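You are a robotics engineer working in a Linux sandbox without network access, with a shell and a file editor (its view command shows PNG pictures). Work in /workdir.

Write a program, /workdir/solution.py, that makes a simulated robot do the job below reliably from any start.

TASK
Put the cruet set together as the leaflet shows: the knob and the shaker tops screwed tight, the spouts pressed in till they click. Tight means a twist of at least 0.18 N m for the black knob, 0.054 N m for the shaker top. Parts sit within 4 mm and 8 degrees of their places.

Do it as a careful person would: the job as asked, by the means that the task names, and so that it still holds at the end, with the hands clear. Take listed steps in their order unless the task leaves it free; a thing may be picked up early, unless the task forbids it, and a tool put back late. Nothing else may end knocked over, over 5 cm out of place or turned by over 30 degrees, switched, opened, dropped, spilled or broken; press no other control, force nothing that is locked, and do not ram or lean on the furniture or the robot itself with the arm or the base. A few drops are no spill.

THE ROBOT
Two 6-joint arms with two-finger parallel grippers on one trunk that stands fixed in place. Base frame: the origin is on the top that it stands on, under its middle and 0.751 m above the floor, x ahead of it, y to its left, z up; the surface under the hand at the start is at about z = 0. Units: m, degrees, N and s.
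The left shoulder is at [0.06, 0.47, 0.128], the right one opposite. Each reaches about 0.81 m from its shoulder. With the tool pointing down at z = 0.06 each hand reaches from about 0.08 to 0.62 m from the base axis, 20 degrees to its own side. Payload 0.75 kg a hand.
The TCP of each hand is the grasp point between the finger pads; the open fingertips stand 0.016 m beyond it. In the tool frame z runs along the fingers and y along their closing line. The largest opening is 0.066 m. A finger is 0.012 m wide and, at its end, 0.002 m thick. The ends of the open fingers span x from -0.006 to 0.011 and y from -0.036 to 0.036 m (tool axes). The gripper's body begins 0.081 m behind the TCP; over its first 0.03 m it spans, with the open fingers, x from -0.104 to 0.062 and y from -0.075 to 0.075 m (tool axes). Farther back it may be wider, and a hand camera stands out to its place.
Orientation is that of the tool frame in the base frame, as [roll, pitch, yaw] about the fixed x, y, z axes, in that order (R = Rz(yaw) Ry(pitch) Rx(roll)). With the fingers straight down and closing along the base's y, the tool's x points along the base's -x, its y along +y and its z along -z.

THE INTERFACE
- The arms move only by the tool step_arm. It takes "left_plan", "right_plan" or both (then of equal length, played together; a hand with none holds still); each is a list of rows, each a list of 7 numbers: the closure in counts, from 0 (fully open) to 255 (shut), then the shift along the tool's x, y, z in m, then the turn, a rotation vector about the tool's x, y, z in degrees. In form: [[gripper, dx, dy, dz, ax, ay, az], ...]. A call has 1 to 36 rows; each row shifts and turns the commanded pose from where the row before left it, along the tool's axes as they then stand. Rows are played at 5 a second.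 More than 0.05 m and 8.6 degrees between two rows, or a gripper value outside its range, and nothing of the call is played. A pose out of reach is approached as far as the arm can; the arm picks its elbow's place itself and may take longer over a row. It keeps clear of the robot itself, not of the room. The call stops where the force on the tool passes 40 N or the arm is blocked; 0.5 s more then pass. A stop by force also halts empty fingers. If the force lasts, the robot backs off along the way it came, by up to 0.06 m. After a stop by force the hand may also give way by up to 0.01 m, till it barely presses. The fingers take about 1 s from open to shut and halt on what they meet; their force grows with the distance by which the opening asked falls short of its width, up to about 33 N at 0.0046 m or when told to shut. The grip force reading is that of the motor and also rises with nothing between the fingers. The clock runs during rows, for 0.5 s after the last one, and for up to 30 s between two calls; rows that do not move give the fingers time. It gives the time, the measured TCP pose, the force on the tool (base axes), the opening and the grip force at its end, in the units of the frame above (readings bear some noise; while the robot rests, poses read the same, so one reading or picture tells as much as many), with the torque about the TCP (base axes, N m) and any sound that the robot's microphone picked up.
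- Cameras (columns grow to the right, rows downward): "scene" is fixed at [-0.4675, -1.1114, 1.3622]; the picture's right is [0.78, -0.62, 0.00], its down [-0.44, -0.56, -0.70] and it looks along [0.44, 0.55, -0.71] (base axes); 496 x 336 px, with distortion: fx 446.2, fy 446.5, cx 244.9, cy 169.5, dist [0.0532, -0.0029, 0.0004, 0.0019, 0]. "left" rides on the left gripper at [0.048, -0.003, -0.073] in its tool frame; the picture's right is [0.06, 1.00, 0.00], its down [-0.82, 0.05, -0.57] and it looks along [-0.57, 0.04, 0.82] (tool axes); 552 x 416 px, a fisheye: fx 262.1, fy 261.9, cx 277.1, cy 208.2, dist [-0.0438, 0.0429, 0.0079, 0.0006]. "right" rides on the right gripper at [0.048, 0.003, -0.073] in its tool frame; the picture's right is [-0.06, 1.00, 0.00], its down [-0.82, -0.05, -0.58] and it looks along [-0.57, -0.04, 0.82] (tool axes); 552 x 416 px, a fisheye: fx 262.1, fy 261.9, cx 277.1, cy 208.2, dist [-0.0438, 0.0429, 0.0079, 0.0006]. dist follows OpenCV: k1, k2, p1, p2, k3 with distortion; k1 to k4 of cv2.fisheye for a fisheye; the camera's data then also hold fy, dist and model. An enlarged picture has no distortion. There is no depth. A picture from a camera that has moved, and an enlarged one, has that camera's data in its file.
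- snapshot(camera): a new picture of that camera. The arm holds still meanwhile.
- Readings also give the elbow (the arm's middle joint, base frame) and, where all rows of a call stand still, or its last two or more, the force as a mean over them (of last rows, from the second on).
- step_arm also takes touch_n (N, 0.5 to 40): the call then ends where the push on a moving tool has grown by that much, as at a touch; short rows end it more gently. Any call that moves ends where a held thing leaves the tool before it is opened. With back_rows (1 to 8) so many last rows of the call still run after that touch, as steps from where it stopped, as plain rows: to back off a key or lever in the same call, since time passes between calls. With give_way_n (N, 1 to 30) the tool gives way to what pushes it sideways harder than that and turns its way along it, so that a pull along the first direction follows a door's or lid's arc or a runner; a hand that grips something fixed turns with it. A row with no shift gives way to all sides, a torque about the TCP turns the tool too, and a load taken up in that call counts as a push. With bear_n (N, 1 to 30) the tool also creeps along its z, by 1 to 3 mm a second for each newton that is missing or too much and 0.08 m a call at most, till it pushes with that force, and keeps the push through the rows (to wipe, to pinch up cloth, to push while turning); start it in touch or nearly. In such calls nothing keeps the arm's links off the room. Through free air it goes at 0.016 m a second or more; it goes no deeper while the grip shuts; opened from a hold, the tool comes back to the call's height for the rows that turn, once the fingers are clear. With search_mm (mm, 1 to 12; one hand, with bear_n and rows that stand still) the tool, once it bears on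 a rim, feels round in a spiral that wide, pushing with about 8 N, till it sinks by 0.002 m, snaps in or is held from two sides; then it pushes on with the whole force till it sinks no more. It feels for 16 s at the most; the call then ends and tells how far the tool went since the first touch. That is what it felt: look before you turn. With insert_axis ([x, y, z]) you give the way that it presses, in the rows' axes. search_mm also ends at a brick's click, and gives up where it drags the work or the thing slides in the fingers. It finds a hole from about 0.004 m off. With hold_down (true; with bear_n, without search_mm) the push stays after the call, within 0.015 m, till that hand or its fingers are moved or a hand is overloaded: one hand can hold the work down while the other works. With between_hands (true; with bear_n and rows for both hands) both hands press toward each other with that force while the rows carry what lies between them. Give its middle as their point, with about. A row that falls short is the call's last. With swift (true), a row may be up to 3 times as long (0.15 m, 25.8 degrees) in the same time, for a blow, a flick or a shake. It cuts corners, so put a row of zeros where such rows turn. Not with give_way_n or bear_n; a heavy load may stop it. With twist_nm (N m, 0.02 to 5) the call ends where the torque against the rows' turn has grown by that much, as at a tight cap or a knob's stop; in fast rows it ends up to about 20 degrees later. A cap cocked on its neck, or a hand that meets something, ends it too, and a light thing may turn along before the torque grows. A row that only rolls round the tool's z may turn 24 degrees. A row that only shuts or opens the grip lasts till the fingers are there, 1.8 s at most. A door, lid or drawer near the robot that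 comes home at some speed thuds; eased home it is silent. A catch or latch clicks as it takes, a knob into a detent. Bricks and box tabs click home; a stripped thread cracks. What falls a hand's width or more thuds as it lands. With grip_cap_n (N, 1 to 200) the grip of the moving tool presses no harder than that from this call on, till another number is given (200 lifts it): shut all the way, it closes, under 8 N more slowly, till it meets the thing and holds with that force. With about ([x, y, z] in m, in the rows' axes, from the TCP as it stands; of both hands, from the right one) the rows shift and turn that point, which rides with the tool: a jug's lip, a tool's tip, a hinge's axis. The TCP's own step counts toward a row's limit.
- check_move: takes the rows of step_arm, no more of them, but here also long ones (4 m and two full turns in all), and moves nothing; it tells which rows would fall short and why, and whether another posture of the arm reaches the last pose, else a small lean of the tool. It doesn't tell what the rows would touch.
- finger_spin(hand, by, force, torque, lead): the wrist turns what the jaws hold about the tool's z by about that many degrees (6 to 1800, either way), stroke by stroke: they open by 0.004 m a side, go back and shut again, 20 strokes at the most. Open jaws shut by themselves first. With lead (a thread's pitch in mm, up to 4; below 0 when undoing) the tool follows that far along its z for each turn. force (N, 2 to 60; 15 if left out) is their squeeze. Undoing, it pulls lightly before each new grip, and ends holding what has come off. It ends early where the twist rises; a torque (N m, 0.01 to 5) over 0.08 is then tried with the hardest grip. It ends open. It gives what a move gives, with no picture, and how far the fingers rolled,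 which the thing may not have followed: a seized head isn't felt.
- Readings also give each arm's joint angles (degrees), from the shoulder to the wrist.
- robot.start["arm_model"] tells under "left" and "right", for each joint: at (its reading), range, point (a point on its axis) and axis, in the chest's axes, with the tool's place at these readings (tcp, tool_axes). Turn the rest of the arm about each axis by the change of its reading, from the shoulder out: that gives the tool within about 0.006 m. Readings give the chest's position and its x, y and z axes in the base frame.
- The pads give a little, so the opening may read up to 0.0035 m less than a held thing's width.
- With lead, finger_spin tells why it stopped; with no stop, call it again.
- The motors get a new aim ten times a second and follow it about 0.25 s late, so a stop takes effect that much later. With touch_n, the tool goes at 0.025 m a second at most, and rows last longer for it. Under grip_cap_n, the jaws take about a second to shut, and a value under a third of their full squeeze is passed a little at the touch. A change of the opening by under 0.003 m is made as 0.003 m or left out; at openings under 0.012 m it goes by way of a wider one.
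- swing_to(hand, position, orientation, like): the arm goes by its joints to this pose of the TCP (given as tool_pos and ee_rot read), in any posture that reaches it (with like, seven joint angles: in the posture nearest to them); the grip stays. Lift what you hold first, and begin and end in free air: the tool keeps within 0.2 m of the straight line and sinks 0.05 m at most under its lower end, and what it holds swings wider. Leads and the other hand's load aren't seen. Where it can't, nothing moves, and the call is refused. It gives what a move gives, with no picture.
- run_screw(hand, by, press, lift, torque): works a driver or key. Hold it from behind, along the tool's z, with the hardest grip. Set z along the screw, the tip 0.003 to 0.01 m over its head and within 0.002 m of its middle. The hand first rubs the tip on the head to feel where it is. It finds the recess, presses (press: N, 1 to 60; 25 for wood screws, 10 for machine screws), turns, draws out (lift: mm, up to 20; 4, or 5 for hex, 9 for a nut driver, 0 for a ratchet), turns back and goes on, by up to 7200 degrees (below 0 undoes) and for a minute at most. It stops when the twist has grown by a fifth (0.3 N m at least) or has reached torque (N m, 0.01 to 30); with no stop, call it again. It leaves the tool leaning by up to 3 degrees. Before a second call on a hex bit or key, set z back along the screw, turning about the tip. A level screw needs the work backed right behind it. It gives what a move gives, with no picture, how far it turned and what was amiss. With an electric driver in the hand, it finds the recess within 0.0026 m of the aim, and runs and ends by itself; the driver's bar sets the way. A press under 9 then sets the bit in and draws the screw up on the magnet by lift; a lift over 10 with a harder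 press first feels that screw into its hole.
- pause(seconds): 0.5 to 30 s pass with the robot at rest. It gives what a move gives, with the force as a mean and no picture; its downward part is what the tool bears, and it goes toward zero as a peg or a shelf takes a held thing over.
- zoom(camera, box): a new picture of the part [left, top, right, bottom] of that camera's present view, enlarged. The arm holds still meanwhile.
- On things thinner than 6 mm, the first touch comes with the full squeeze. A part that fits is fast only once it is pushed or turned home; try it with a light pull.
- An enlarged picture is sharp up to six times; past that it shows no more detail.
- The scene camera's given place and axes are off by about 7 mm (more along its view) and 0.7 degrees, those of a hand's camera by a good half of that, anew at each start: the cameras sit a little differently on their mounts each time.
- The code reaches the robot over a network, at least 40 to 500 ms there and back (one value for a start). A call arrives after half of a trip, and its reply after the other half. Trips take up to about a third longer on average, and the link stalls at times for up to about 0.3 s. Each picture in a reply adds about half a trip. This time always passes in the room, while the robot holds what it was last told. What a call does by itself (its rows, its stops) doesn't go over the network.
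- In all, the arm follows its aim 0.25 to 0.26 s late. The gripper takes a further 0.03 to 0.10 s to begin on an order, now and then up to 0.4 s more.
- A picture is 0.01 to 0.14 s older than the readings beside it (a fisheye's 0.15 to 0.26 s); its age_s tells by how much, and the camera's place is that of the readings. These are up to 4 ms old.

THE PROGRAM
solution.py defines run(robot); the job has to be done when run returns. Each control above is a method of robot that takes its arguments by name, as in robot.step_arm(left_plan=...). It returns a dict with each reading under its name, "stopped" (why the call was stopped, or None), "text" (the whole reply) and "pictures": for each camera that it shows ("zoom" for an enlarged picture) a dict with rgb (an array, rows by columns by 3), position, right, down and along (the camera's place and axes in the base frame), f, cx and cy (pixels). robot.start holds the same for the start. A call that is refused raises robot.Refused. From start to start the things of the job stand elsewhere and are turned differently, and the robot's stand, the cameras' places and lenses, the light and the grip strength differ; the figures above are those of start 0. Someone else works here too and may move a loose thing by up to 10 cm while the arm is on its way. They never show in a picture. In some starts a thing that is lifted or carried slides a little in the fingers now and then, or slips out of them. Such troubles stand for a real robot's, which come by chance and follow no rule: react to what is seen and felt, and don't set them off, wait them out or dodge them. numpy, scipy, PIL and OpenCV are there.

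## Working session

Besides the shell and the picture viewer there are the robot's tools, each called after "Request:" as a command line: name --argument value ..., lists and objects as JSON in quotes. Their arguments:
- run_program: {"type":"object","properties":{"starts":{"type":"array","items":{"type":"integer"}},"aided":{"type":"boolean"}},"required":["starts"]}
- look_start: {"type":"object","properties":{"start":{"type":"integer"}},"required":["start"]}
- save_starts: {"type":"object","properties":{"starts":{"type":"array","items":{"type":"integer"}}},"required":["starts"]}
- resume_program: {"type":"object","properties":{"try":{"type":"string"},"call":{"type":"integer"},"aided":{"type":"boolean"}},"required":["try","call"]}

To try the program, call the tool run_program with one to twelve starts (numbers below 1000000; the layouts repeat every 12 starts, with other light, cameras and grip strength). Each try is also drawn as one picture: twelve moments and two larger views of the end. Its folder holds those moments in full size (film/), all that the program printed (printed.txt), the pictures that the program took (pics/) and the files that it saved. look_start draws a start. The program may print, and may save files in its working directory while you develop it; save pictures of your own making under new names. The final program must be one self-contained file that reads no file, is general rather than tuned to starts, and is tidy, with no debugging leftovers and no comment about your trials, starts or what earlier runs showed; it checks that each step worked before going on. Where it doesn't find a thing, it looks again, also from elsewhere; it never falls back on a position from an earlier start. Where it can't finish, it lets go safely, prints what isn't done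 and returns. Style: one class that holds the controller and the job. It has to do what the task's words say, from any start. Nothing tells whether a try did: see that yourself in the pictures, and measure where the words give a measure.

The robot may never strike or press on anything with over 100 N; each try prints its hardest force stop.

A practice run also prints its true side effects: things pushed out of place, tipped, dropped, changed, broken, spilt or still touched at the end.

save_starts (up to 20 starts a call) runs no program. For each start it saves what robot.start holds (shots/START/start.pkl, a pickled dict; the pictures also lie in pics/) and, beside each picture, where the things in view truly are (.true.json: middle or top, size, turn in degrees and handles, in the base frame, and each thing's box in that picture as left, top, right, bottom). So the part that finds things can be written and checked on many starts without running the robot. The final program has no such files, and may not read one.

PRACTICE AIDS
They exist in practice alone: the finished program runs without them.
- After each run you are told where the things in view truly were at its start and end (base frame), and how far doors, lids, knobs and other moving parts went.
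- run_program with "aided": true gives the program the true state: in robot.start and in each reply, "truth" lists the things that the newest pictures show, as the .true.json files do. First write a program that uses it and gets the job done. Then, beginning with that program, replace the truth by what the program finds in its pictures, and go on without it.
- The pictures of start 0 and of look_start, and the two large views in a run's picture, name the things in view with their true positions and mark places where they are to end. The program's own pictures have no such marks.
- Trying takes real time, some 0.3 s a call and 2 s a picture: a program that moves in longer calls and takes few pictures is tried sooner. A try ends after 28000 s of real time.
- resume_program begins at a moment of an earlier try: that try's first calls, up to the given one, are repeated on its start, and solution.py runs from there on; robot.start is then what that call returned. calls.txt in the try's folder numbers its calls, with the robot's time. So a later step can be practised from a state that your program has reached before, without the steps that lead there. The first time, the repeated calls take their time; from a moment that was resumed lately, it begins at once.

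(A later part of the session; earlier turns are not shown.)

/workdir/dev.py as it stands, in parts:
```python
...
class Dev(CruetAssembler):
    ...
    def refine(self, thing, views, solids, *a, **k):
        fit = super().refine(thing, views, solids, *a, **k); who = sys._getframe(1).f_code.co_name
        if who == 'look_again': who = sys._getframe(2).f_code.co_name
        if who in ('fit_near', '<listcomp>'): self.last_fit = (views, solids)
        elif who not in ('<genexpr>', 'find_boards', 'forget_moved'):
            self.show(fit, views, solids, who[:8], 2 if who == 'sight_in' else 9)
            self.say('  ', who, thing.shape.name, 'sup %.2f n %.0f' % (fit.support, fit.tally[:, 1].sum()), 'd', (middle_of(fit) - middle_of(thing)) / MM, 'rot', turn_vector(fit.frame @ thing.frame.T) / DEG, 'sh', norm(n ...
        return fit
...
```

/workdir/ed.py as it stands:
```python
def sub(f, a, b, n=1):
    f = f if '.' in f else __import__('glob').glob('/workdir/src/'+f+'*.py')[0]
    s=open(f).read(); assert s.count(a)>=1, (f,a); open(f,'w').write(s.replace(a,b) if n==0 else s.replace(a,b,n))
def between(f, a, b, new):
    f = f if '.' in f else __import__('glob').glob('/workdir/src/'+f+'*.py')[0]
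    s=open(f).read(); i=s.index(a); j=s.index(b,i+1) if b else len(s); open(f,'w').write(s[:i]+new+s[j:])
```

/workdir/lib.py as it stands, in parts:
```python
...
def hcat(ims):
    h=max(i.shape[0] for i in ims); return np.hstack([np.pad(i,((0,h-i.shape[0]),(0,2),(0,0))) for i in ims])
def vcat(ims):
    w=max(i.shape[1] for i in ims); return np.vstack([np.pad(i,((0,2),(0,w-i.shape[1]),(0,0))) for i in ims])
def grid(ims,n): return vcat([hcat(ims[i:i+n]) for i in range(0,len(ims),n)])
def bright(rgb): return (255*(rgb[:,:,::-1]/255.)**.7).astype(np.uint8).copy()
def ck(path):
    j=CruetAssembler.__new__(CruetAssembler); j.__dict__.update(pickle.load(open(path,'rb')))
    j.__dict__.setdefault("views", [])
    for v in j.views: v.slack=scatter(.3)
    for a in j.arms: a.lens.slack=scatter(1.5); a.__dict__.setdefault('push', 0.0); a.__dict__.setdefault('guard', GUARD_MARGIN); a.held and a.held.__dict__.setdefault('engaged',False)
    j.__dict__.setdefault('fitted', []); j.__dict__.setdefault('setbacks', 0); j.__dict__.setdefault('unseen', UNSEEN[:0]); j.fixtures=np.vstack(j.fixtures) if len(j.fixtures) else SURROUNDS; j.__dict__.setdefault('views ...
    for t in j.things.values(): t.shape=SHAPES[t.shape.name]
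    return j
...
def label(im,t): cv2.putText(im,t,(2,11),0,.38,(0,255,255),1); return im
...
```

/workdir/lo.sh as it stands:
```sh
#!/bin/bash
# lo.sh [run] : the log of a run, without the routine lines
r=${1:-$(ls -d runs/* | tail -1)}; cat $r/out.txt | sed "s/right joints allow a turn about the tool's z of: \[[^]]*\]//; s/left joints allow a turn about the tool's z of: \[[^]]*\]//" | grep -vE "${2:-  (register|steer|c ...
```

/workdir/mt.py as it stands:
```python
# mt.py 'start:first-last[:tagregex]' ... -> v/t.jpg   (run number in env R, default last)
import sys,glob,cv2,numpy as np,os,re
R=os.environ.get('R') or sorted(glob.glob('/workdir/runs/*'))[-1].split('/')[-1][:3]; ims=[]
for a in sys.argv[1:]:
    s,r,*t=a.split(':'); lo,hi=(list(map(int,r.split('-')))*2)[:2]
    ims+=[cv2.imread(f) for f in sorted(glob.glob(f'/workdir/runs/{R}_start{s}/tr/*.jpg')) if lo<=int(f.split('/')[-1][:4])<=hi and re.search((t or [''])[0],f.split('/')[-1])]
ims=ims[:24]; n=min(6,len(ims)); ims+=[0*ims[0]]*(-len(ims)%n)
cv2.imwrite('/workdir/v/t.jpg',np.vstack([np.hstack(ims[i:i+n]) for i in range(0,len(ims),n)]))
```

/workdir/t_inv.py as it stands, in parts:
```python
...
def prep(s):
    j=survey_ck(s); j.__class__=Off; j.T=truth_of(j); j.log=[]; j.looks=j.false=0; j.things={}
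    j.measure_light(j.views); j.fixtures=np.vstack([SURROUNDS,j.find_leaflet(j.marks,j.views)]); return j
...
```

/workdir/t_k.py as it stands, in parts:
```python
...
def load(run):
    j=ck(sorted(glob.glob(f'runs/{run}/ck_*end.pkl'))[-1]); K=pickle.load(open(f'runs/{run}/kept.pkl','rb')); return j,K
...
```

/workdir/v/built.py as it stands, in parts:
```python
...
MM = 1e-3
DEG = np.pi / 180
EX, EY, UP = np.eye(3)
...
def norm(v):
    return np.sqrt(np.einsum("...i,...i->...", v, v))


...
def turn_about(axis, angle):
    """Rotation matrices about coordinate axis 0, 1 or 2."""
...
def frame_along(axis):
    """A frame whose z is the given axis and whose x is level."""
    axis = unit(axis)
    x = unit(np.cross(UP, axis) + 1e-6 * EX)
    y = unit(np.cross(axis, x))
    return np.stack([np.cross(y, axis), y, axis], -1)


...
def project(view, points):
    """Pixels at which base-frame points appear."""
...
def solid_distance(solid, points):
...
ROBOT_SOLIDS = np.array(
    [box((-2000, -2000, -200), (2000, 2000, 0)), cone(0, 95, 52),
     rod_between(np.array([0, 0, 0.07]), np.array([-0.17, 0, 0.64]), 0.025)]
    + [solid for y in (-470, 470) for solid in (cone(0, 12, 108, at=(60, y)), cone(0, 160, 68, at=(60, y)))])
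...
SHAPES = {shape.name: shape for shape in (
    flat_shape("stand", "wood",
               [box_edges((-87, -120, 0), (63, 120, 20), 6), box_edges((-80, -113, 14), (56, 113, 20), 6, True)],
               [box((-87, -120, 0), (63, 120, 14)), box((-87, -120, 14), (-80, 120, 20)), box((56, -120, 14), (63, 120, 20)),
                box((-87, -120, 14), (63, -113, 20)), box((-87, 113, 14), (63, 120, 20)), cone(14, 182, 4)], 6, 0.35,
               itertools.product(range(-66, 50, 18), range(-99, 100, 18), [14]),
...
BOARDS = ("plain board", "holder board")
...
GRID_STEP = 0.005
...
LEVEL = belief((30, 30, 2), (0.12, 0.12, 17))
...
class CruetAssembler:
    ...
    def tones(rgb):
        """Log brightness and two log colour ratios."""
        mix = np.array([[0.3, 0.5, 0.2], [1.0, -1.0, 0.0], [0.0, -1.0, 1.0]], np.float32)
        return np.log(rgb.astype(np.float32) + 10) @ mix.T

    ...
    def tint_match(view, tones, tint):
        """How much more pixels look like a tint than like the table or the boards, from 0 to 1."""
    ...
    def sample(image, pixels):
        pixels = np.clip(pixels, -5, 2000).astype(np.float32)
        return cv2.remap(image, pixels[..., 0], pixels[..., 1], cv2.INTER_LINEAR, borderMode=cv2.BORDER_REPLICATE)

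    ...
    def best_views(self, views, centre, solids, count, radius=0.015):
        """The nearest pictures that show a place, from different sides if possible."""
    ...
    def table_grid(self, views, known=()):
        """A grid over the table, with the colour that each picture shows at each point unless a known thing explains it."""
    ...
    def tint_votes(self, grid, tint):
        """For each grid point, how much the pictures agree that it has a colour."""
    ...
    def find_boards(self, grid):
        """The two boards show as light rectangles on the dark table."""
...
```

```bash
cd /workdir; ./lo.sh runs/043_start20 'zzz' | cut -c1-150 | sed -n '/===== stand/,$p' | head -14; ./lo.sh runs/043_start21 'zzz' | cut -c1-150 | sed -n '/===== stand/,$p' | head -12;  R=043 python3 mt.py '20:80-90' '21:100-135:check' '22:230-240:check' '23:170-185:check' '19:100-135:check'
```

```text
[59 182s c61] ===== stand
[63 196s c62]    inspect stand merit 0.49 lead 0.00 sup 0.80 d [0.2 0.  1.1] tilt 0 TRUE [-1.8 -1.9 -2. ] tilt 0
[63 196s c63] pick stand right lean -15 h 152 touch 18 merit 2.59 at [326.1 -14.1   2. ] z [-0.8  2.5 -9.7]
[67 212s c63]    reach_for stand sup 0.78 n 240 d [ 0.6  0.2 -1. ] rot [-0.1  0.  -0. ] sh [0.1] sd [0.4 0.4 0.4]
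[68 215s c63]   steer 1 [-0.8  1.1  0.9]
[69 217s c63]   steer 1 [-0.6 -1.1 -1.6]
[72 220s c63]    check_grip stand sup 0.37 n 210 d [-0.8  3.2 -1. ] rot [0.7 0.5 0. ] sh [0.2] sd [0.4 0.5 0.5]
[72 220s c63]    check_grip stand sup 0.33 n 213 d [-0.6  1.8 -0.8] rot [ 0.1  0.7 -0.2] sh [0.] sd [0.4 0.5 0.5]
[72 220s c64]    check_grip stand sup 0.35 n 203 d [ 0.5 -1.3  2.1] rot [ 0.9 -0.2 -0.4] sh [0.] sd [0.4 0.6 0.5]
[72 220s c64]    check_grip stand sup 0.33 n 207 d [ 0.3 -2.2 -3. ] rot [1.3 0.9 0.3] sh [0.1] sd [0.4 0.5 0.5]
[72 220s c64]   width 7.7 force 30.9
[76 243s c66]    check_grip stand sup 0.28 n 209 d [-2.8 -0.8  1.7] rot [ 0.5 -0.1  0.2] sh [0.2] sd [0.5 0.3 0.5]
[76 243s c66]    check_grip stand sup 0.21 n 335 d [-0.8 -0.9 -1.5] rot [-0.  -0.1 -0.4] sh [0.2] sd [0.6 0.3 0.6]
[76 243s c66]    check_grip stand sup 0.23 n 330 d [-1.5 -1.1 -0.2] rot [-0.1  1.  -0.1] sh [0.2] sd [0.6 0.4 0.5]
[103 288s c103] ===== stand
[107 299s c105]    inspect stand merit 0.65 lead 0.00 sup 0.78 d [0.1 1.3 0.6] tilt 0 TRUE [-1.5 -1.6 -0.8] tilt 0
[107 299s c105] pick stand right lean -15 h 152 touch 18 merit 2.59 at [333.7  -4.1   0.8] z [ 2.5  0.7 -9.7]
[110 307s c106]    reach_for stand sup 0.53 n 242 d [ 0.1 -1.9  1. ] rot [-0.1 -0.1  0.1] sh [0.1] sd [0.4 0.4 0.4]
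[112 310s c106]   steer 2 [ 0.2  0.3 -0.2]
[113 312s c106]   steer 1 [ 0.6  0.6 -0. ]
[116 316s c106]    check_grip stand sup 0.52 n 192 d [-0.1 -0.6 -0.9] rot [ 0.1 -0.3  0. ] sh [0.2] sd [0.4 0.3 0.4]
[116 316s c106]    check_grip stand sup 0.33 n 197 d [2.4 1.  0.7] rot [ 0.1 -0.4  0.8] sh [0.1] sd [0.5 0.4 0.5]
[116 316s c106]    check_grip stand sup 0.25 n 207 d [-0.7 -0.8  1. ] rot [ 0.  -0.5 -0. ] sh [0.2] sd [0.5 0.4 0.6]
[116 316s c106]    check_grip stand sup 0.29 n 204 d [2.2 0.3 0.8] rot [ 0.1 -0.1 -0.1] sh [0.1] sd [0.5 0.3 0.6]
[116 316s c106]   width 7.6 force 28.0
[119 329s c107]    check_grip stand sup 0.24 n 190 d [ 0.5 -0.5 -0.1] rot [ 0.  -0.2  0. ] sh [0.1] sd [0.4 0.4 0.6]
```

View /workdir/v/t.jpg

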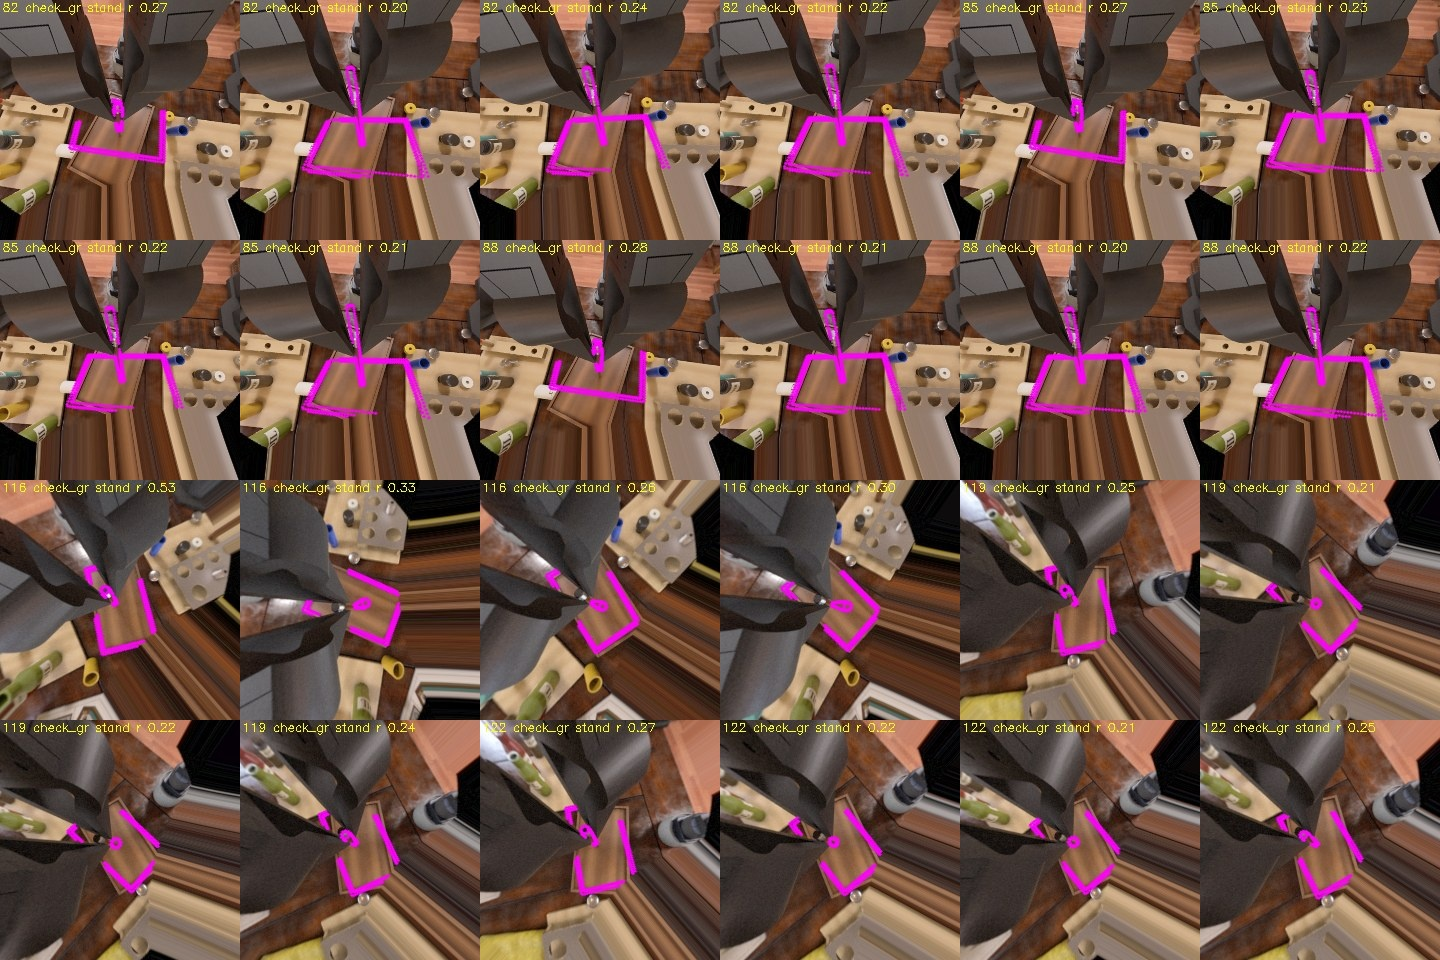

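```bash
cd /workdir; cat > t_tr.py <<'E'
import pickle,sys,numpy as np
f=open(f'runs/{sys.argv[1]}/views.pkl','rb'); last=None
sys.path.insert(0,'.')
while True:
    try: r=pickle.load(f)
    except EOFError: break
    c=[(np.round(np.array(t['centre'])*1000).astype(int).tolist(),t.get('tilt')) for t in r['truth'].get(sys.argv[2],[])]
    k=sorted(tuple(np.array(x[0])//6) for x in c)
    if k!=last: print(r['call'],c)
    last=k
E
python3 t_tr.py 043_start20 spout | head; python3 t_tr.py 043_start20 salt | head -5; grep -h "STOCK\|SEARCH\|WRONG" runs/043_start2[0-4]/out.txt runs/043_start19/out.txt | cut -c1-110;  ./lo.sh runs/043_start24 'zzz' | cut -c1-150 | sed -n '/===== spout 1 0/,$p' | head -8; grep -h "pick stand\|at work\|== stand" runs/043_start*/out.txt | cut -c1-100 | grep -v ===
```

```text
0 [([257, -267, 22], 91), ([182, -286, 22], 91)]
72 [([264, -265, 22], 91), ([145, -278, 16], 76), ([180, -285, 22], 91)]
76 [([264, -265, 22], 91), ([-74, -274, 12], 91), ([145, -278, 16], 76), ([180, -285, 22], 91)]
88 [([263, -265, 22], 91), ([-74, -274, 12], 91), ([145, -278, 16], 76), ([180, -285, 22], 91)]
0 [([336, -126, 30], 65)]
72 [([337, -131, 33], 54)]
76 [([332, -122, 18], 90)]
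[59 182s c61] STOCK missing [] rack 58, stand 57, salt 63, oil 58, liner 56, dipper 56, collar 55, stem 54, su
[103 288s c103] STOCK missing [] rack 53, stand 46, collar 59, liner 47, pot 43, stem 42, dipper 39, oil 37, l
[111 369s c127] STOCK missing ['rack', 'stem', 'dipper'] stand 44, collar 61, lid 51, salt 46, pot 44, liner 4
[111 369s c127] SEARCH ['rack', 'stem', 'dipper']
[158 548s c192] STOCK missing ['rack', 'stem', 'dipper'] 
[209 732s c256] STOCK missing ['rack', 'stem', 'dipper'] 
[134 393s c136] STOCK missing ['pot'] stand 46, rack 44, collar 50, lid 44, salt 42, liner 42, sugar 41, oil 3
[134 393s c136] SEARCH ['pot']
[155 449s c144] STOCK missing [] pot 45
[63 162s c66] STOCK missing [] rack 56, stand 53, sugar 63, pot 60, salt 55, lid 55, dipper 53, oil 52, stem 5
[79 196s c83] STOCK missing [] rack 56, stand 51, collar 55, lid 47, pot 47, salt 47, dipper 45, sugar 44, vin
[79 196s c83] WRONG pot [ 435.7 -245.3   28.8] TRUE [-10.7 -10.7   4.2] tilt 0
[79 196s c83] WRONG salt [ 432.3 -309.7   39.7] TRUE [-10.3 -10.3   4.3] tilt 0
[79 196s c83] WRONG dipper [ 229.3 -331.6   48.3] TRUE [-10.3  -8.4   1.7] tilt 0
[79 196s c83] WRONG sugar [ 281.2 -318.    42.1] TRUE [-10.2  -7.    1.9] tilt 0
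[79 196s c83] WRONG vinegar [ 355.4 -450.2   22. ] TRUE [-12.4  -8.8   0. ] tilt 90
[79 196s c83] WRONG oil [ 437.7 -171.6   61.4] TRUE [ -7.7 -10.4   2.6] tilt 0
[79 196s c83] WRONG pepper [ 311.9 -250.1   41.8] TRUE [-8.9 -7.9  2.2] tilt 0
[79 196s c83] WRONG top 1 [206.9 329.   14.8] TRUE [ 2.1 44.   4.2] tilt 0
[79 196s c83] WRONG top 3 [186.3 272.3  16. ] TRUE [ 22.7 100.7   3. ] tilt 0
[407 830s c112] ===== spout 1 0
[411 840s c114]    inspect set merit 0.55 lead 0.00 sup 0.65 d [-0.4  0.7  1.1] tilt 0 
[416 858s c117]    inspect spout merit 0.58 lead 0.43 sup 0.78 d [-0.1 -0.8 -0.2] tilt 91 TRUE [ 3.9  1.4 -0.2] tilt 91
[416 858s c117] SETBACK there is no way to grip the spout 1 @ fit_part>fetch>first_grasp
[419 865s c117] ===== spout 1 1
[423 876s c119]    inspect set merit 0.54 lead 0.00 sup 0.61 d [-0.3  0.1  1.3] tilt 0 
[427 884s c121]    inspect spout merit 0.57 lead 0.40 sup 0.78 d [ 0.2  0.  -0.3] tilt 92 TRUE [ 3.7  1.3 -0.4] tilt 91
[427 884s c121] SETBACK there is no way to grip the spout 1 @ fit_part>fetch>first_grasp
[83 205s c85] pick stand right lean 15 h 152 touch 18 merit 2.59 at [359.5 -20.6  -1.3] z [ 2.1  1.5
[63 196s c63] pick stand right lean -15 h 152 touch 18 merit 2.59 at [326.1 -14.1   2. ] z [-0.8  2.
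[107 299s c105] pick stand right lean -15 h 152 touch 18 merit 2.59 at [333.7  -4.1   0.8] z [ 2.5  
[213 755s c258] pick stand right lean -15 h 152 touch 18 merit 2.56 at [334.5   0.    0.8] z [ 2.4  
[159 461s c146] pick stand left lean -15 h 152 touch 18 merit 2.60 at [225.9  23.1   1.3] z [ 2.5 -0
[67 170s c68] pick stand left lean 15 h 152 touch 18 merit 2.61 at [290.2   5.7   1.4] z [ 1.2 -2.3 
```

View /workdir/runs/043_start24/film.png

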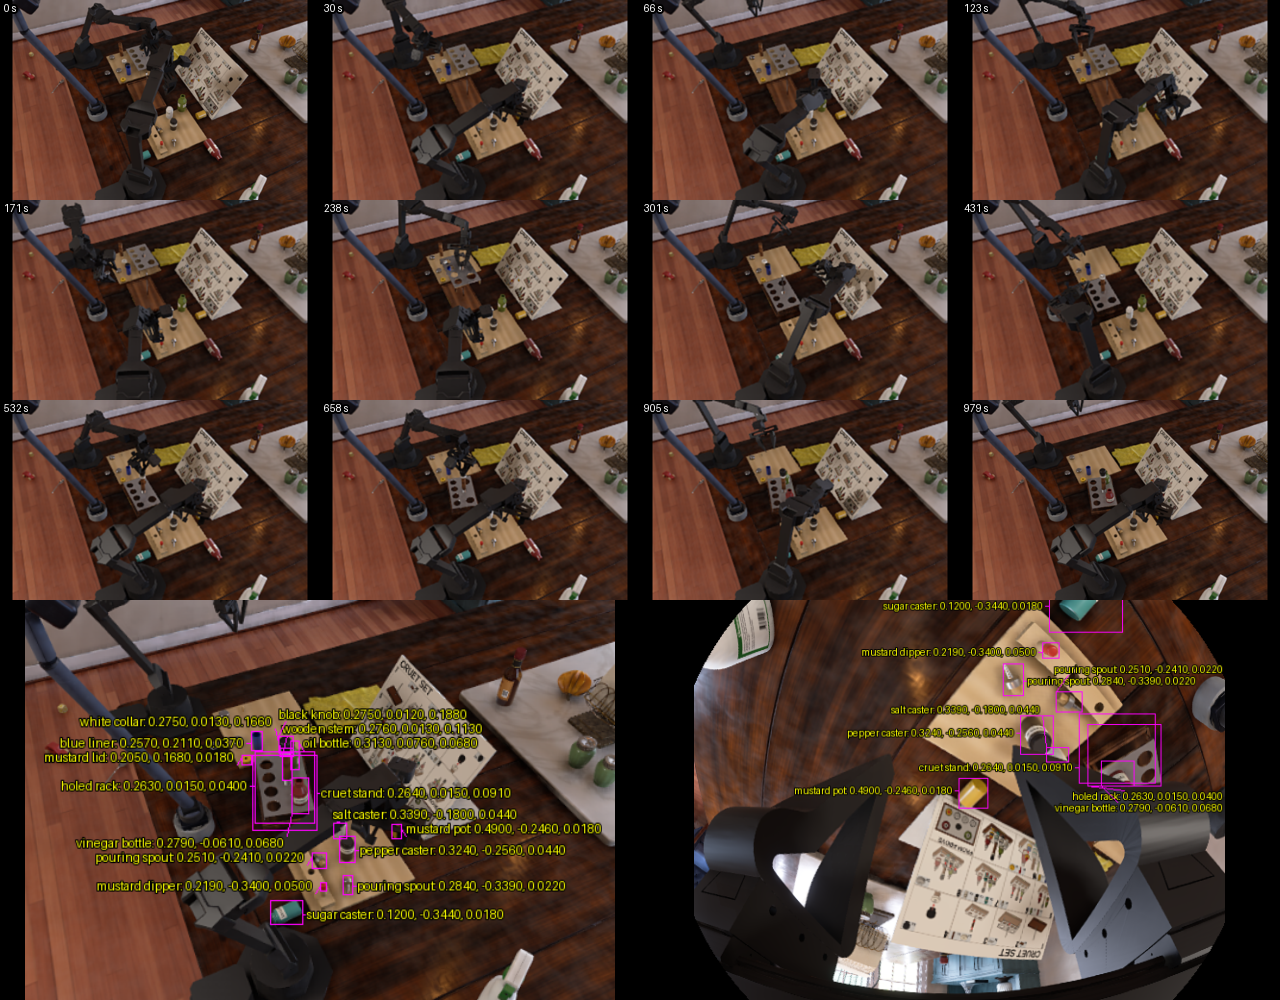

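```bash
cd /workdir; cat mksv.py | cut -c1-220; grep "inspect\|errors" runs/043_start22/out.txt | head -24 | cut -c1-130
```

```text
from lib import *
for d in sys.argv[1:]:
    s=d.split('start')[1]; j=ck(sorted(glob.glob(d+'/ck_*'))[0]); truth=j.truth
    n=int(open(d+'/out.txt').readline()[1:].split()[0])
    j.views=load_views(j,d,1,70)[:18]
    for a in j.arms: j.set_errors(a,np.zeros(len(ERROR_SIZES)))
    j.marks=j.calibrate(j.views); j.truth=truth; j.things={}; j.fitted=[]
    pickle.dump(j.__dict__,open(f'sv/{s}.pkl','wb')); print(s,len(j.views),len(j.marks),j.arms[0].errors[:6]/DEG,{k:len(v) for k,v in truth.items() if k in('top','spout')})
[43 101s c9] errors [ 0.1  0.9 -0.1  1.7  3.  -0.2] [ 0.8 -0.2 -0.1 -0.3 -0.2  3.3] 200
[47 131s c29]    inspect stand merit 0.51 lead 0.00 sup 0.66 d [-0.4  0.8  0. ] tilt 0 TRUE [ 5.  -4.7 -0.9] tilt 0
[51 169s c70]    inspect pot merit 0.73 lead 0.02 sup 0.90 d [-1.1 -0.4 -0.7] tilt 90 TRUE [ 3.3 -5.3 -1. ] tilt 90
[53 173s c71]    inspect pot merit 0.76 lead 0.01 sup 0.91 d [ 0.4 -0.3  0.3] tilt 90 TRUE [ 2.9 -5.  -1.3] tilt 90
[57 186s c73]    inspect liner merit 0.71 lead 0.08 sup 0.82 d [-0.9  1.4 -3.1] tilt 0 TRUE [ 6.7 -4.8  0.3] tilt 0
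[61 195s c75]    inspect oil merit 0.66 lead 0.47 sup 0.76 d [-1.  -0.9  0.2] tilt 0 TRUE [ 2.5 -3.1 -0.5] tilt 0
[65 206s c76]    inspect sugar merit 0.63 lead 0.41 sup 0.81 d [-0.5 -0.   0.4] tilt 0 TRUE [ 1.8 -2.9  0.7] tilt 0
[69 218s c78]    inspect knob merit 0.48 lead 0.19 sup 0.91 d [ 1.1  0.8 -5.3] tilt 1 TRUE [ 6.1 -2.2  3.8] tilt 0
[73 229s c79]    inspect vinegar merit 0.51 lead 0.25 sup 0.72 d [ 0.4 -1.7  2.6] tilt 0 TRUE [ 3.6 -3.6 -0.2] tilt 0
[77 239s c81]    inspect pepper merit 0.38 lead 0.22 sup 0.73 d [ 1.9 -0.2  0.3] tilt 0 TRUE [ 0.7 -4.7  1.3] tilt 0
[81 250s c82]    inspect dipper merit 0.20 lead 0.18 sup 0.38 d [4.7 6.8 0.9] tilt 21 TRUE [-6.9 -7.3 14.7] tilt 0
[83 255s c83]    inspect dipper merit 0.24 lead 0.11 sup 0.46 d [-8.7 -3.7  1.6] tilt 4 TRUE [ 1.8 -3.6 13.1] tilt 0
[87 270s c85]    inspect stem merit 0.17 lead 0.04 sup 0.28 d [-2.8  2.8 -1.9] tilt 110 TRUE [-94.1 442.8  16.7] tilt 0
[91 286s c87]    inspect stem merit 0.20 lead 0.02 sup 0.45 d [  0.3  -4.9 -10.8] tilt 90 TRUE [-221.   757.1   43.9] tilt 0
[95 298s c88]    inspect stem merit 0.12 lead 0.01 sup 0.20 d [ 9.5 -2.8 -2.7] tilt 112 TRUE [-94.8 378.3  16.3] tilt 0
[99 308s c90]    inspect stem merit 0.17 lead 0.00 sup 0.30 d [6.3 1.8 3.2] tilt 108 TRUE [-17.8 369.3  12.1] tilt 0
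[103 344s c114]    inspect spout merit 0.44 lead 0.28 sup 0.68 d [ 1.6  0.3 -2.6] tilt 93 TRUE [ 0.2 -2.5  2. ] tilt 92
[107 354s c116]    inspect spout merit 0.48 lead 0.32 sup 0.69 d [ 0.8  0.2 -0.2] tilt 91 TRUE [ 0.4 -3.4  0.5] tilt 91
[111 369s c118]    inspect dipper merit 0.04 lead 0.01 sup 0.37 d [-0.1  3.2  3.8] tilt 67 TRUE [46.2 14.7 37.7] tilt 0
[132 461s c154]    inspect dipper merit 0.20 lead 0.20 sup 0.37 d [-12.1   4.5  -0.6] tilt 18 TRUE [11.8 -7.5 14.4] tilt 0
[136 473s c156]    inspect stem merit 0.14 lead 0.04 sup 0.25 d [8.3 8.2 3.9] tilt 111 TRUE [-21.3 365.7  14.3] tilt 0
[140 485s c157]    inspect stem merit 0.18 lead 0.03 sup 0.31 d [-2.8 10.3 -2.4] tilt 112 TRUE [-81.1 438.8  17.2] tilt 0
[144 496s c159]    inspect stem merit 0.22 lead 0.05 sup 0.31 d [7.4 5.9 1.1] tilt 111 TRUE [-105.8  389.6   14.1] tilt 0
[146 501s c160]    inspect stem merit 0.19 lead 0.01 sup 0.30 d [ 5.9 -2.5 -0.2] tilt 111 TRUE [-111.7  392.1   14.3] tilt 0
```

```bash
cd /workdir; python3 mksv.py runs/043_start{19,20,21,22,23,24} 2>&1 | cut -c1-120; cat > t_c.py <<'E'
from t_inv import *
rows=[]
for a in sys.argv[1:]:
    s,kind=a.split(':'); j=prep(int(s)); c=np.array(j.T[kind][0]['centre']); ims=[]; sh=SHAPES[kind]
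    for v in j.best_views(j.views,c,ROBOT_SOLIDS,3):
        ax=frame_along(c-v.centre); m=np.linspace(-1.3,1.3,150)*sh.reach; rgb=j.sample(v.rgb,project(v,c-m[None,:,None]*ax[:,0]-m[:,None,None]*ax[:,1]))
        T=j.tones(rgb); ims+=[label(bright(rgb),a+str((T[70:80,70:80].mean((0,1))-v.arm.light).round(2))),cv2.cvtColor(np.uint8(255*j.tint_match(v,T,sh.tints[-1])),cv2.COLOR_GRAY2BGR)]
    rows.append(hcat(ims)); print(a,[x.light for x in j.arms])
cv2.imwrite('v/t.jpg',vcat(rows))
E
python3 t_c.py 22:rack 22:stem 22:dipper 23:pot 0:rack 0:stem
```

```text
19 18 244 [ 0.59 -0.07  0.01  1.73  1.2   1.11] {'spout': 2, 'top': 1}
20 18 320 [-0.48  0.45 -0.09  1.71 -0.63  0.1 ] {'spout': 2}
21 18 238 [-2.11  0.02 -0.16  5.81 -1.09  1.61] {'spout': 2}
22 18 200 [ 0.12  0.88 -0.11  1.66  3.05 -0.23] {'spout': 2}
23 18 367 [-0.89  0.33 -0.33  3.13 -1.38 -1.93] {'spout': 2}
24 18 253 [ 0.51 -0.02  0.26 -1.7   0.69 -2.23] {'spout': 2}
22:rack [array([ 4.92,  0.2 , -0.17], dtype=float32), array([ 5.04,  0.12, -0.12], dtype=float32)]
22:stem [array([ 4.92,  0.2 , -0.17], dtype=float32), array([ 5.04,  0.12, -0.12], dtype=float32)]
22:dipper [array([ 4.92,  0.2 , -0.17], dtype=float32), array([ 5.04,  0.12, -0.12], dtype=float32)]
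23:pot [array([ 4.96,  0.14, -0.18], dtype=float32), array([ 4.96,  0.17, -0.13], dtype=float32)]
0:rack [array([ 4.8 ,  0.15, -0.13], dtype=float32), array([ 5.07,  0.14, -0.1 ], dtype=float32)]
0:stem [array([ 4.8 ,  0.15, -0.13], dtype=float32), array([ 5.07,  0.14, -0.1 ], dtype=float32)]
```

View /workdir/v/t.jpg

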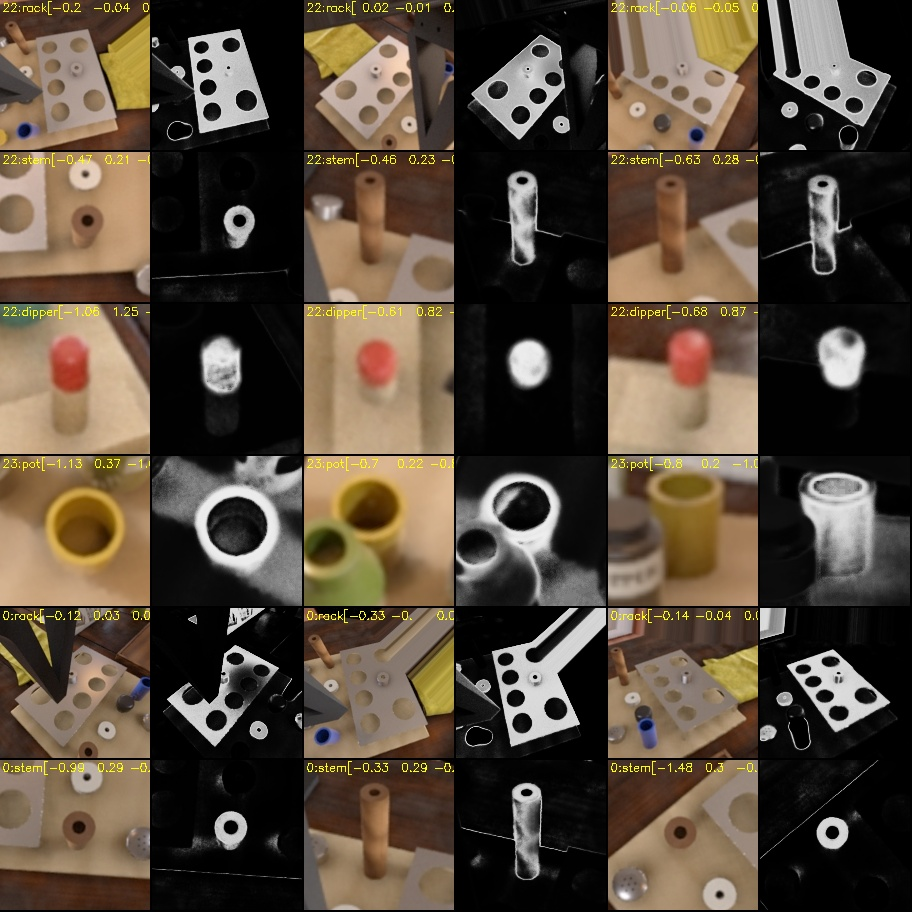

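```bash
cd /workdir; python3 - <<'E'
from lib import *
j=ck(glob.glob('runs/043_start22/ck_*survey*')[0]); print([(n,j.things[n].position,j.things[n].support) for n in BOARDS])
from ed import *
between('c_where','    def find_boards(','    def standing_out','''    def find_boards(self, grid):
        """The two boards show as light rectangles on the dark table; their outlines tell which is which."""
        light = np.minimum(self.tint_votes(grid, "board")[..., 0], 0.5) - 0.3
        marks = np.arange(-40, 41) * GRID_STEP
        cells = np.stack(np.meshgrid(marks, marks, [0.005], indexing="ij"), -1)[:, :, 0]
        frames, fits = turn_about(2, np.arange(0, 180, 1.5) * DEG), {}
        for name in BOARDS:
            shape, fits[name] = SHAPES[name], []
            masks = [np.clip(0.5 - solid_distance(shape.solids[0], cells @ frame) / GRID_STEP, 0, 1) for frame in frames]
            scores = np.array([cv2.filter2D(light, -1, mask, borderType=cv2.BORDER_CONSTANT) for mask in masks])
            for _ in BOARDS:
                k, *cell = np.unravel_index(scores.argmax(), scores.shape)
                centre = grid.points[tuple(cell)][0] * [1, 1, 0]
                views = self.best_views([entry[0] for entry in grid.seen], centre + 0.01 * UP, ROBOT_SOLIDS, 7, 0.1)
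                guesses = [Record(shape=shape, position=centre, frame=frame) for frame in frames[k] @ turn_about(2, np.arange(4) * np.pi / 2)]
                fits[name].append(max((self.refine(guess, views, ROBOT_SOLIDS, 0.004, LEVEL, 0.012) for guess in guesses),
                                      key=lambda fit: fit.support))
                scores[:, norm(grid.points[:, :, 0] - centre) < 0.25] = -np.inf
        pairs = [pair for pair in itertools.product(*fits.values()) if norm(pair[0].position - pair[1].position) > 0.15]
        for name, fit in zip(BOARDS, max(pairs, key=lambda pair: pair[0].support + pair[1].support)):
            fit.name, self.things[name] = name, fit

''')
E
cat > t_b.py <<'E'
from t_inv import *
for s in sys.argv[1:]:
    j=prep(int(s)); j.find_boards(j.table_grid(j.views)); print(s,*['%s y%.0f s%.2f'%((j.things[n].position/MM).round(),np.arctan2(j.things[n].frame[1,0],j.things[n].frame[0,0])/DEG,j.things[n].support) for n in BOARDS],flush=True)
E
(python3 t_b.py 0 1 2 3 4 5 6 7 8 9 10 11 > v/i1.txt 2>&1 &  python3 t_b.py 13 14 15 16 17 18 19 20 21 22 23 24 > v/i2.txt 2>&1; wait); paste v/i1.txt v/i2.txt
```

```text
[('plain board', array([ 0.31, -0.26,  0.  ]), np.float64(0.4054045472664695)), ('holder board', array([0.28, 0.29, 0.  ]), np.float64(0.3758393027274123))]
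0 [310. 289.  -1.] y-90 s0.49 [ 311. -270.   -1.] y-0 s0.56	13 [315. 291.  -0.] y-180 s0.49 [ 319. -268.    0.] y0 s0.52
1 [314. 292.   1.] y0 s0.46 [ 318. -268.   -1.] y0 s0.50	14 [310. 291.   1.] y0 s0.42 [ 315. -269.    1.] y0 s0.44
2 [310. 292.   1.] y0 s0.45 [ 315. -268.    2.] y0 s0.50	15 [312. 295.   1.] y1 s0.43 [ 322. -265.    1.] y1 s0.51
3 [313. 295.   0.] y-179 s0.50 [ 322. -264.   -0.] y1 s0.49	16 [308. 291.   1.] y0 s0.47 [ 311. -269.    1.] y0 s0.57
4 [308. 291.   1.] y90 s0.46 [ 311. -268.    0.] y0 s0.49	17 [316. 291.   1.] y0 s0.39 [ 320. -269.    1.] y0 s0.50
5 [315. 291.  -1.] y90 s0.49 [ 318. -268.   -1.] y0 s0.58	18 [319. 288.   1.] y-0 s0.48 [ 316. -265.   -1.] y-5 s0.56
6 [319. 287.   0.] y90 s0.41 [ 316. -266.    1.] y-5 s0.52	19 [311. 299.  -2.] y-179 s0.40 [ 323. -261.   -3.] y1 s0.46
7 [313. 298.   0.] y91 s0.40 [ 325. -262.   -0.] y1 s0.47	20 [315. 292.   0.] y-90 s0.49 [ 316. -268.    0.] y-0 s0.55
8 [314. 292.  -1.] y90 s0.45 [ 314. -268.   -1.] y-0 s0.51	21 [331. 291.   3.] y180 s0.31 [ 315. -269.    1.] y-0 s0.44
9 [316. 290.   1.] y90 s0.42 [ 315. -269.    1.] y-0 s0.50	22 [305. 292.   1.] y90 s0.46 [ 312. -266.    1.] y1 s0.51
10 [305. 292.   1.] y91 s0.48 [ 312. -266.    1.] y1 s0.50	23 [339. 289.   1.] y90 s0.30 [ 319. -270.    1.] y0 s0.49
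11 [319. 290.   0.] y90 s0.43 [ 319. -270.    1.] y0 s0.51	24 [309. 289.  -0.] y90 s0.48 [ 310. -270.    0.] y-0 s0.58
```

```bash
cd /workdir; grep -n "^SURVEY" -B2 -A5 src/a_head.py | cut -c1-200; grep -n "^def tool_frame" -A5 src/a_head.py; grep -n "JOINT_LOW *=\|JOINT_LOW," src/a_head.py | head -2; grep -n "PICK_PLAY" src/*.py | cut -c1-60; sed -n '/^class/,/def call/p' src/b_motion.py
```

```text
43-
44-# Survey poses: TCP x, y, z, then the tool's heading and lean in degrees.
45:SURVEY = {
46-    "left": [(0.21, 0.03, 0.26, 50, -20), (0.15, 0.16, 0.24, 70, -20), (0.40, 0.28, 0.20, 10, 25),
47-             (0.27, 0.42, 0.23, -30, -25), (0.44, 0.11, 0.21, -120, 40), (0.17, 0.15, 0.26, -140, -25),
48-             (0.33, 0.16, 0.22, -160, -20), (0.26, 0.36, 0.21, -120, -20), (0.28, 0.38, 0.20, -90, -5)],
49-    "right": [(0.17, -0.17, 0.26, 10, -25), (0.15, -0.28, 0.21, 10, 35), (0.39, -0.32, 0.21, -140, -15),
50-              (0.23, -0.43, 0.25, -20, -25), (0.20, -0.42, 0.27, 10, -10), (0.33, -0.20, 0.23, 70, 50),
121:def tool_frame(yaw, lean):
122-    """A tool that leans from straight down toward a heading, with its camera underneath."""
123-    return turn_about(2, yaw) @ turn_about(1, -lean) @ np.diag([-1.0, 1.0, -1.0])
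124-
125-
126-def arm_frames(arm, q):
25:JOINT_LOW = np.array([-150, -95, 27, -140, 14, -166]) * DEG
166:    return q, np.minimum(q - JOINT_LOW, JOINT_HIGH - q).min(-1)
src/a_x_shapes.py:281:PICK_PLAY, RELEASE_PLAY = 0.006, 0.004
src/e_grasp.py:47:            merit, _, frames = self.ease_a
src/e_grasp.py:69:            taker, yaws = swept_balls(seco
src/f_handle.py:119:        self.set_opening(arm, grasp.widt
src/g_screw.py:18:                entry = self.ease_at(arm, 
class Setback(Exception):
    """A step went wrong in a way that calls for another look and another try."""


class CruetAssembler:
    """Controller for both arms, and the assembly job."""

    def __init__(self, robot):
        self.robot = robot
        self.reply = robot.start
        self.random = np.random.default_rng(0)
        self.things = {}
        self.fitted = []
        self.fixtures = SURROUNDS
        self.unseen = UNSEEN
        self.setbacks = 0
        self.arms = [Record(name=hand, nominal=NOMINAL[hand], mount=(CAMERA_PLACE[hand], turn(CAMERA_TURN[hand])),
                            drift=np.zeros((6, 2)), doubt=np.tile(np.diag([(0.3 * DEG) ** 2, 0.1]), (6, 1, 1)),
                            closure=0, held=None, push=0.0, guard=GUARD_MARGIN) for hand in HANDS]
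        for arm, other in zip(self.arms, self.arms[::-1]):
            arm.other = other
            self.set_errors(arm, np.zeros(len(ERROR_SIZES)))
            self.take_readings(arm)
            self.lose_anchor(arm)
        for arm in self.arms:
            arm.lens = self.make_view(arm, robot.start["pictures"][arm.name])

    # ------------------------------------------------------------------ readings

    def call(self, name, **arguments):
```

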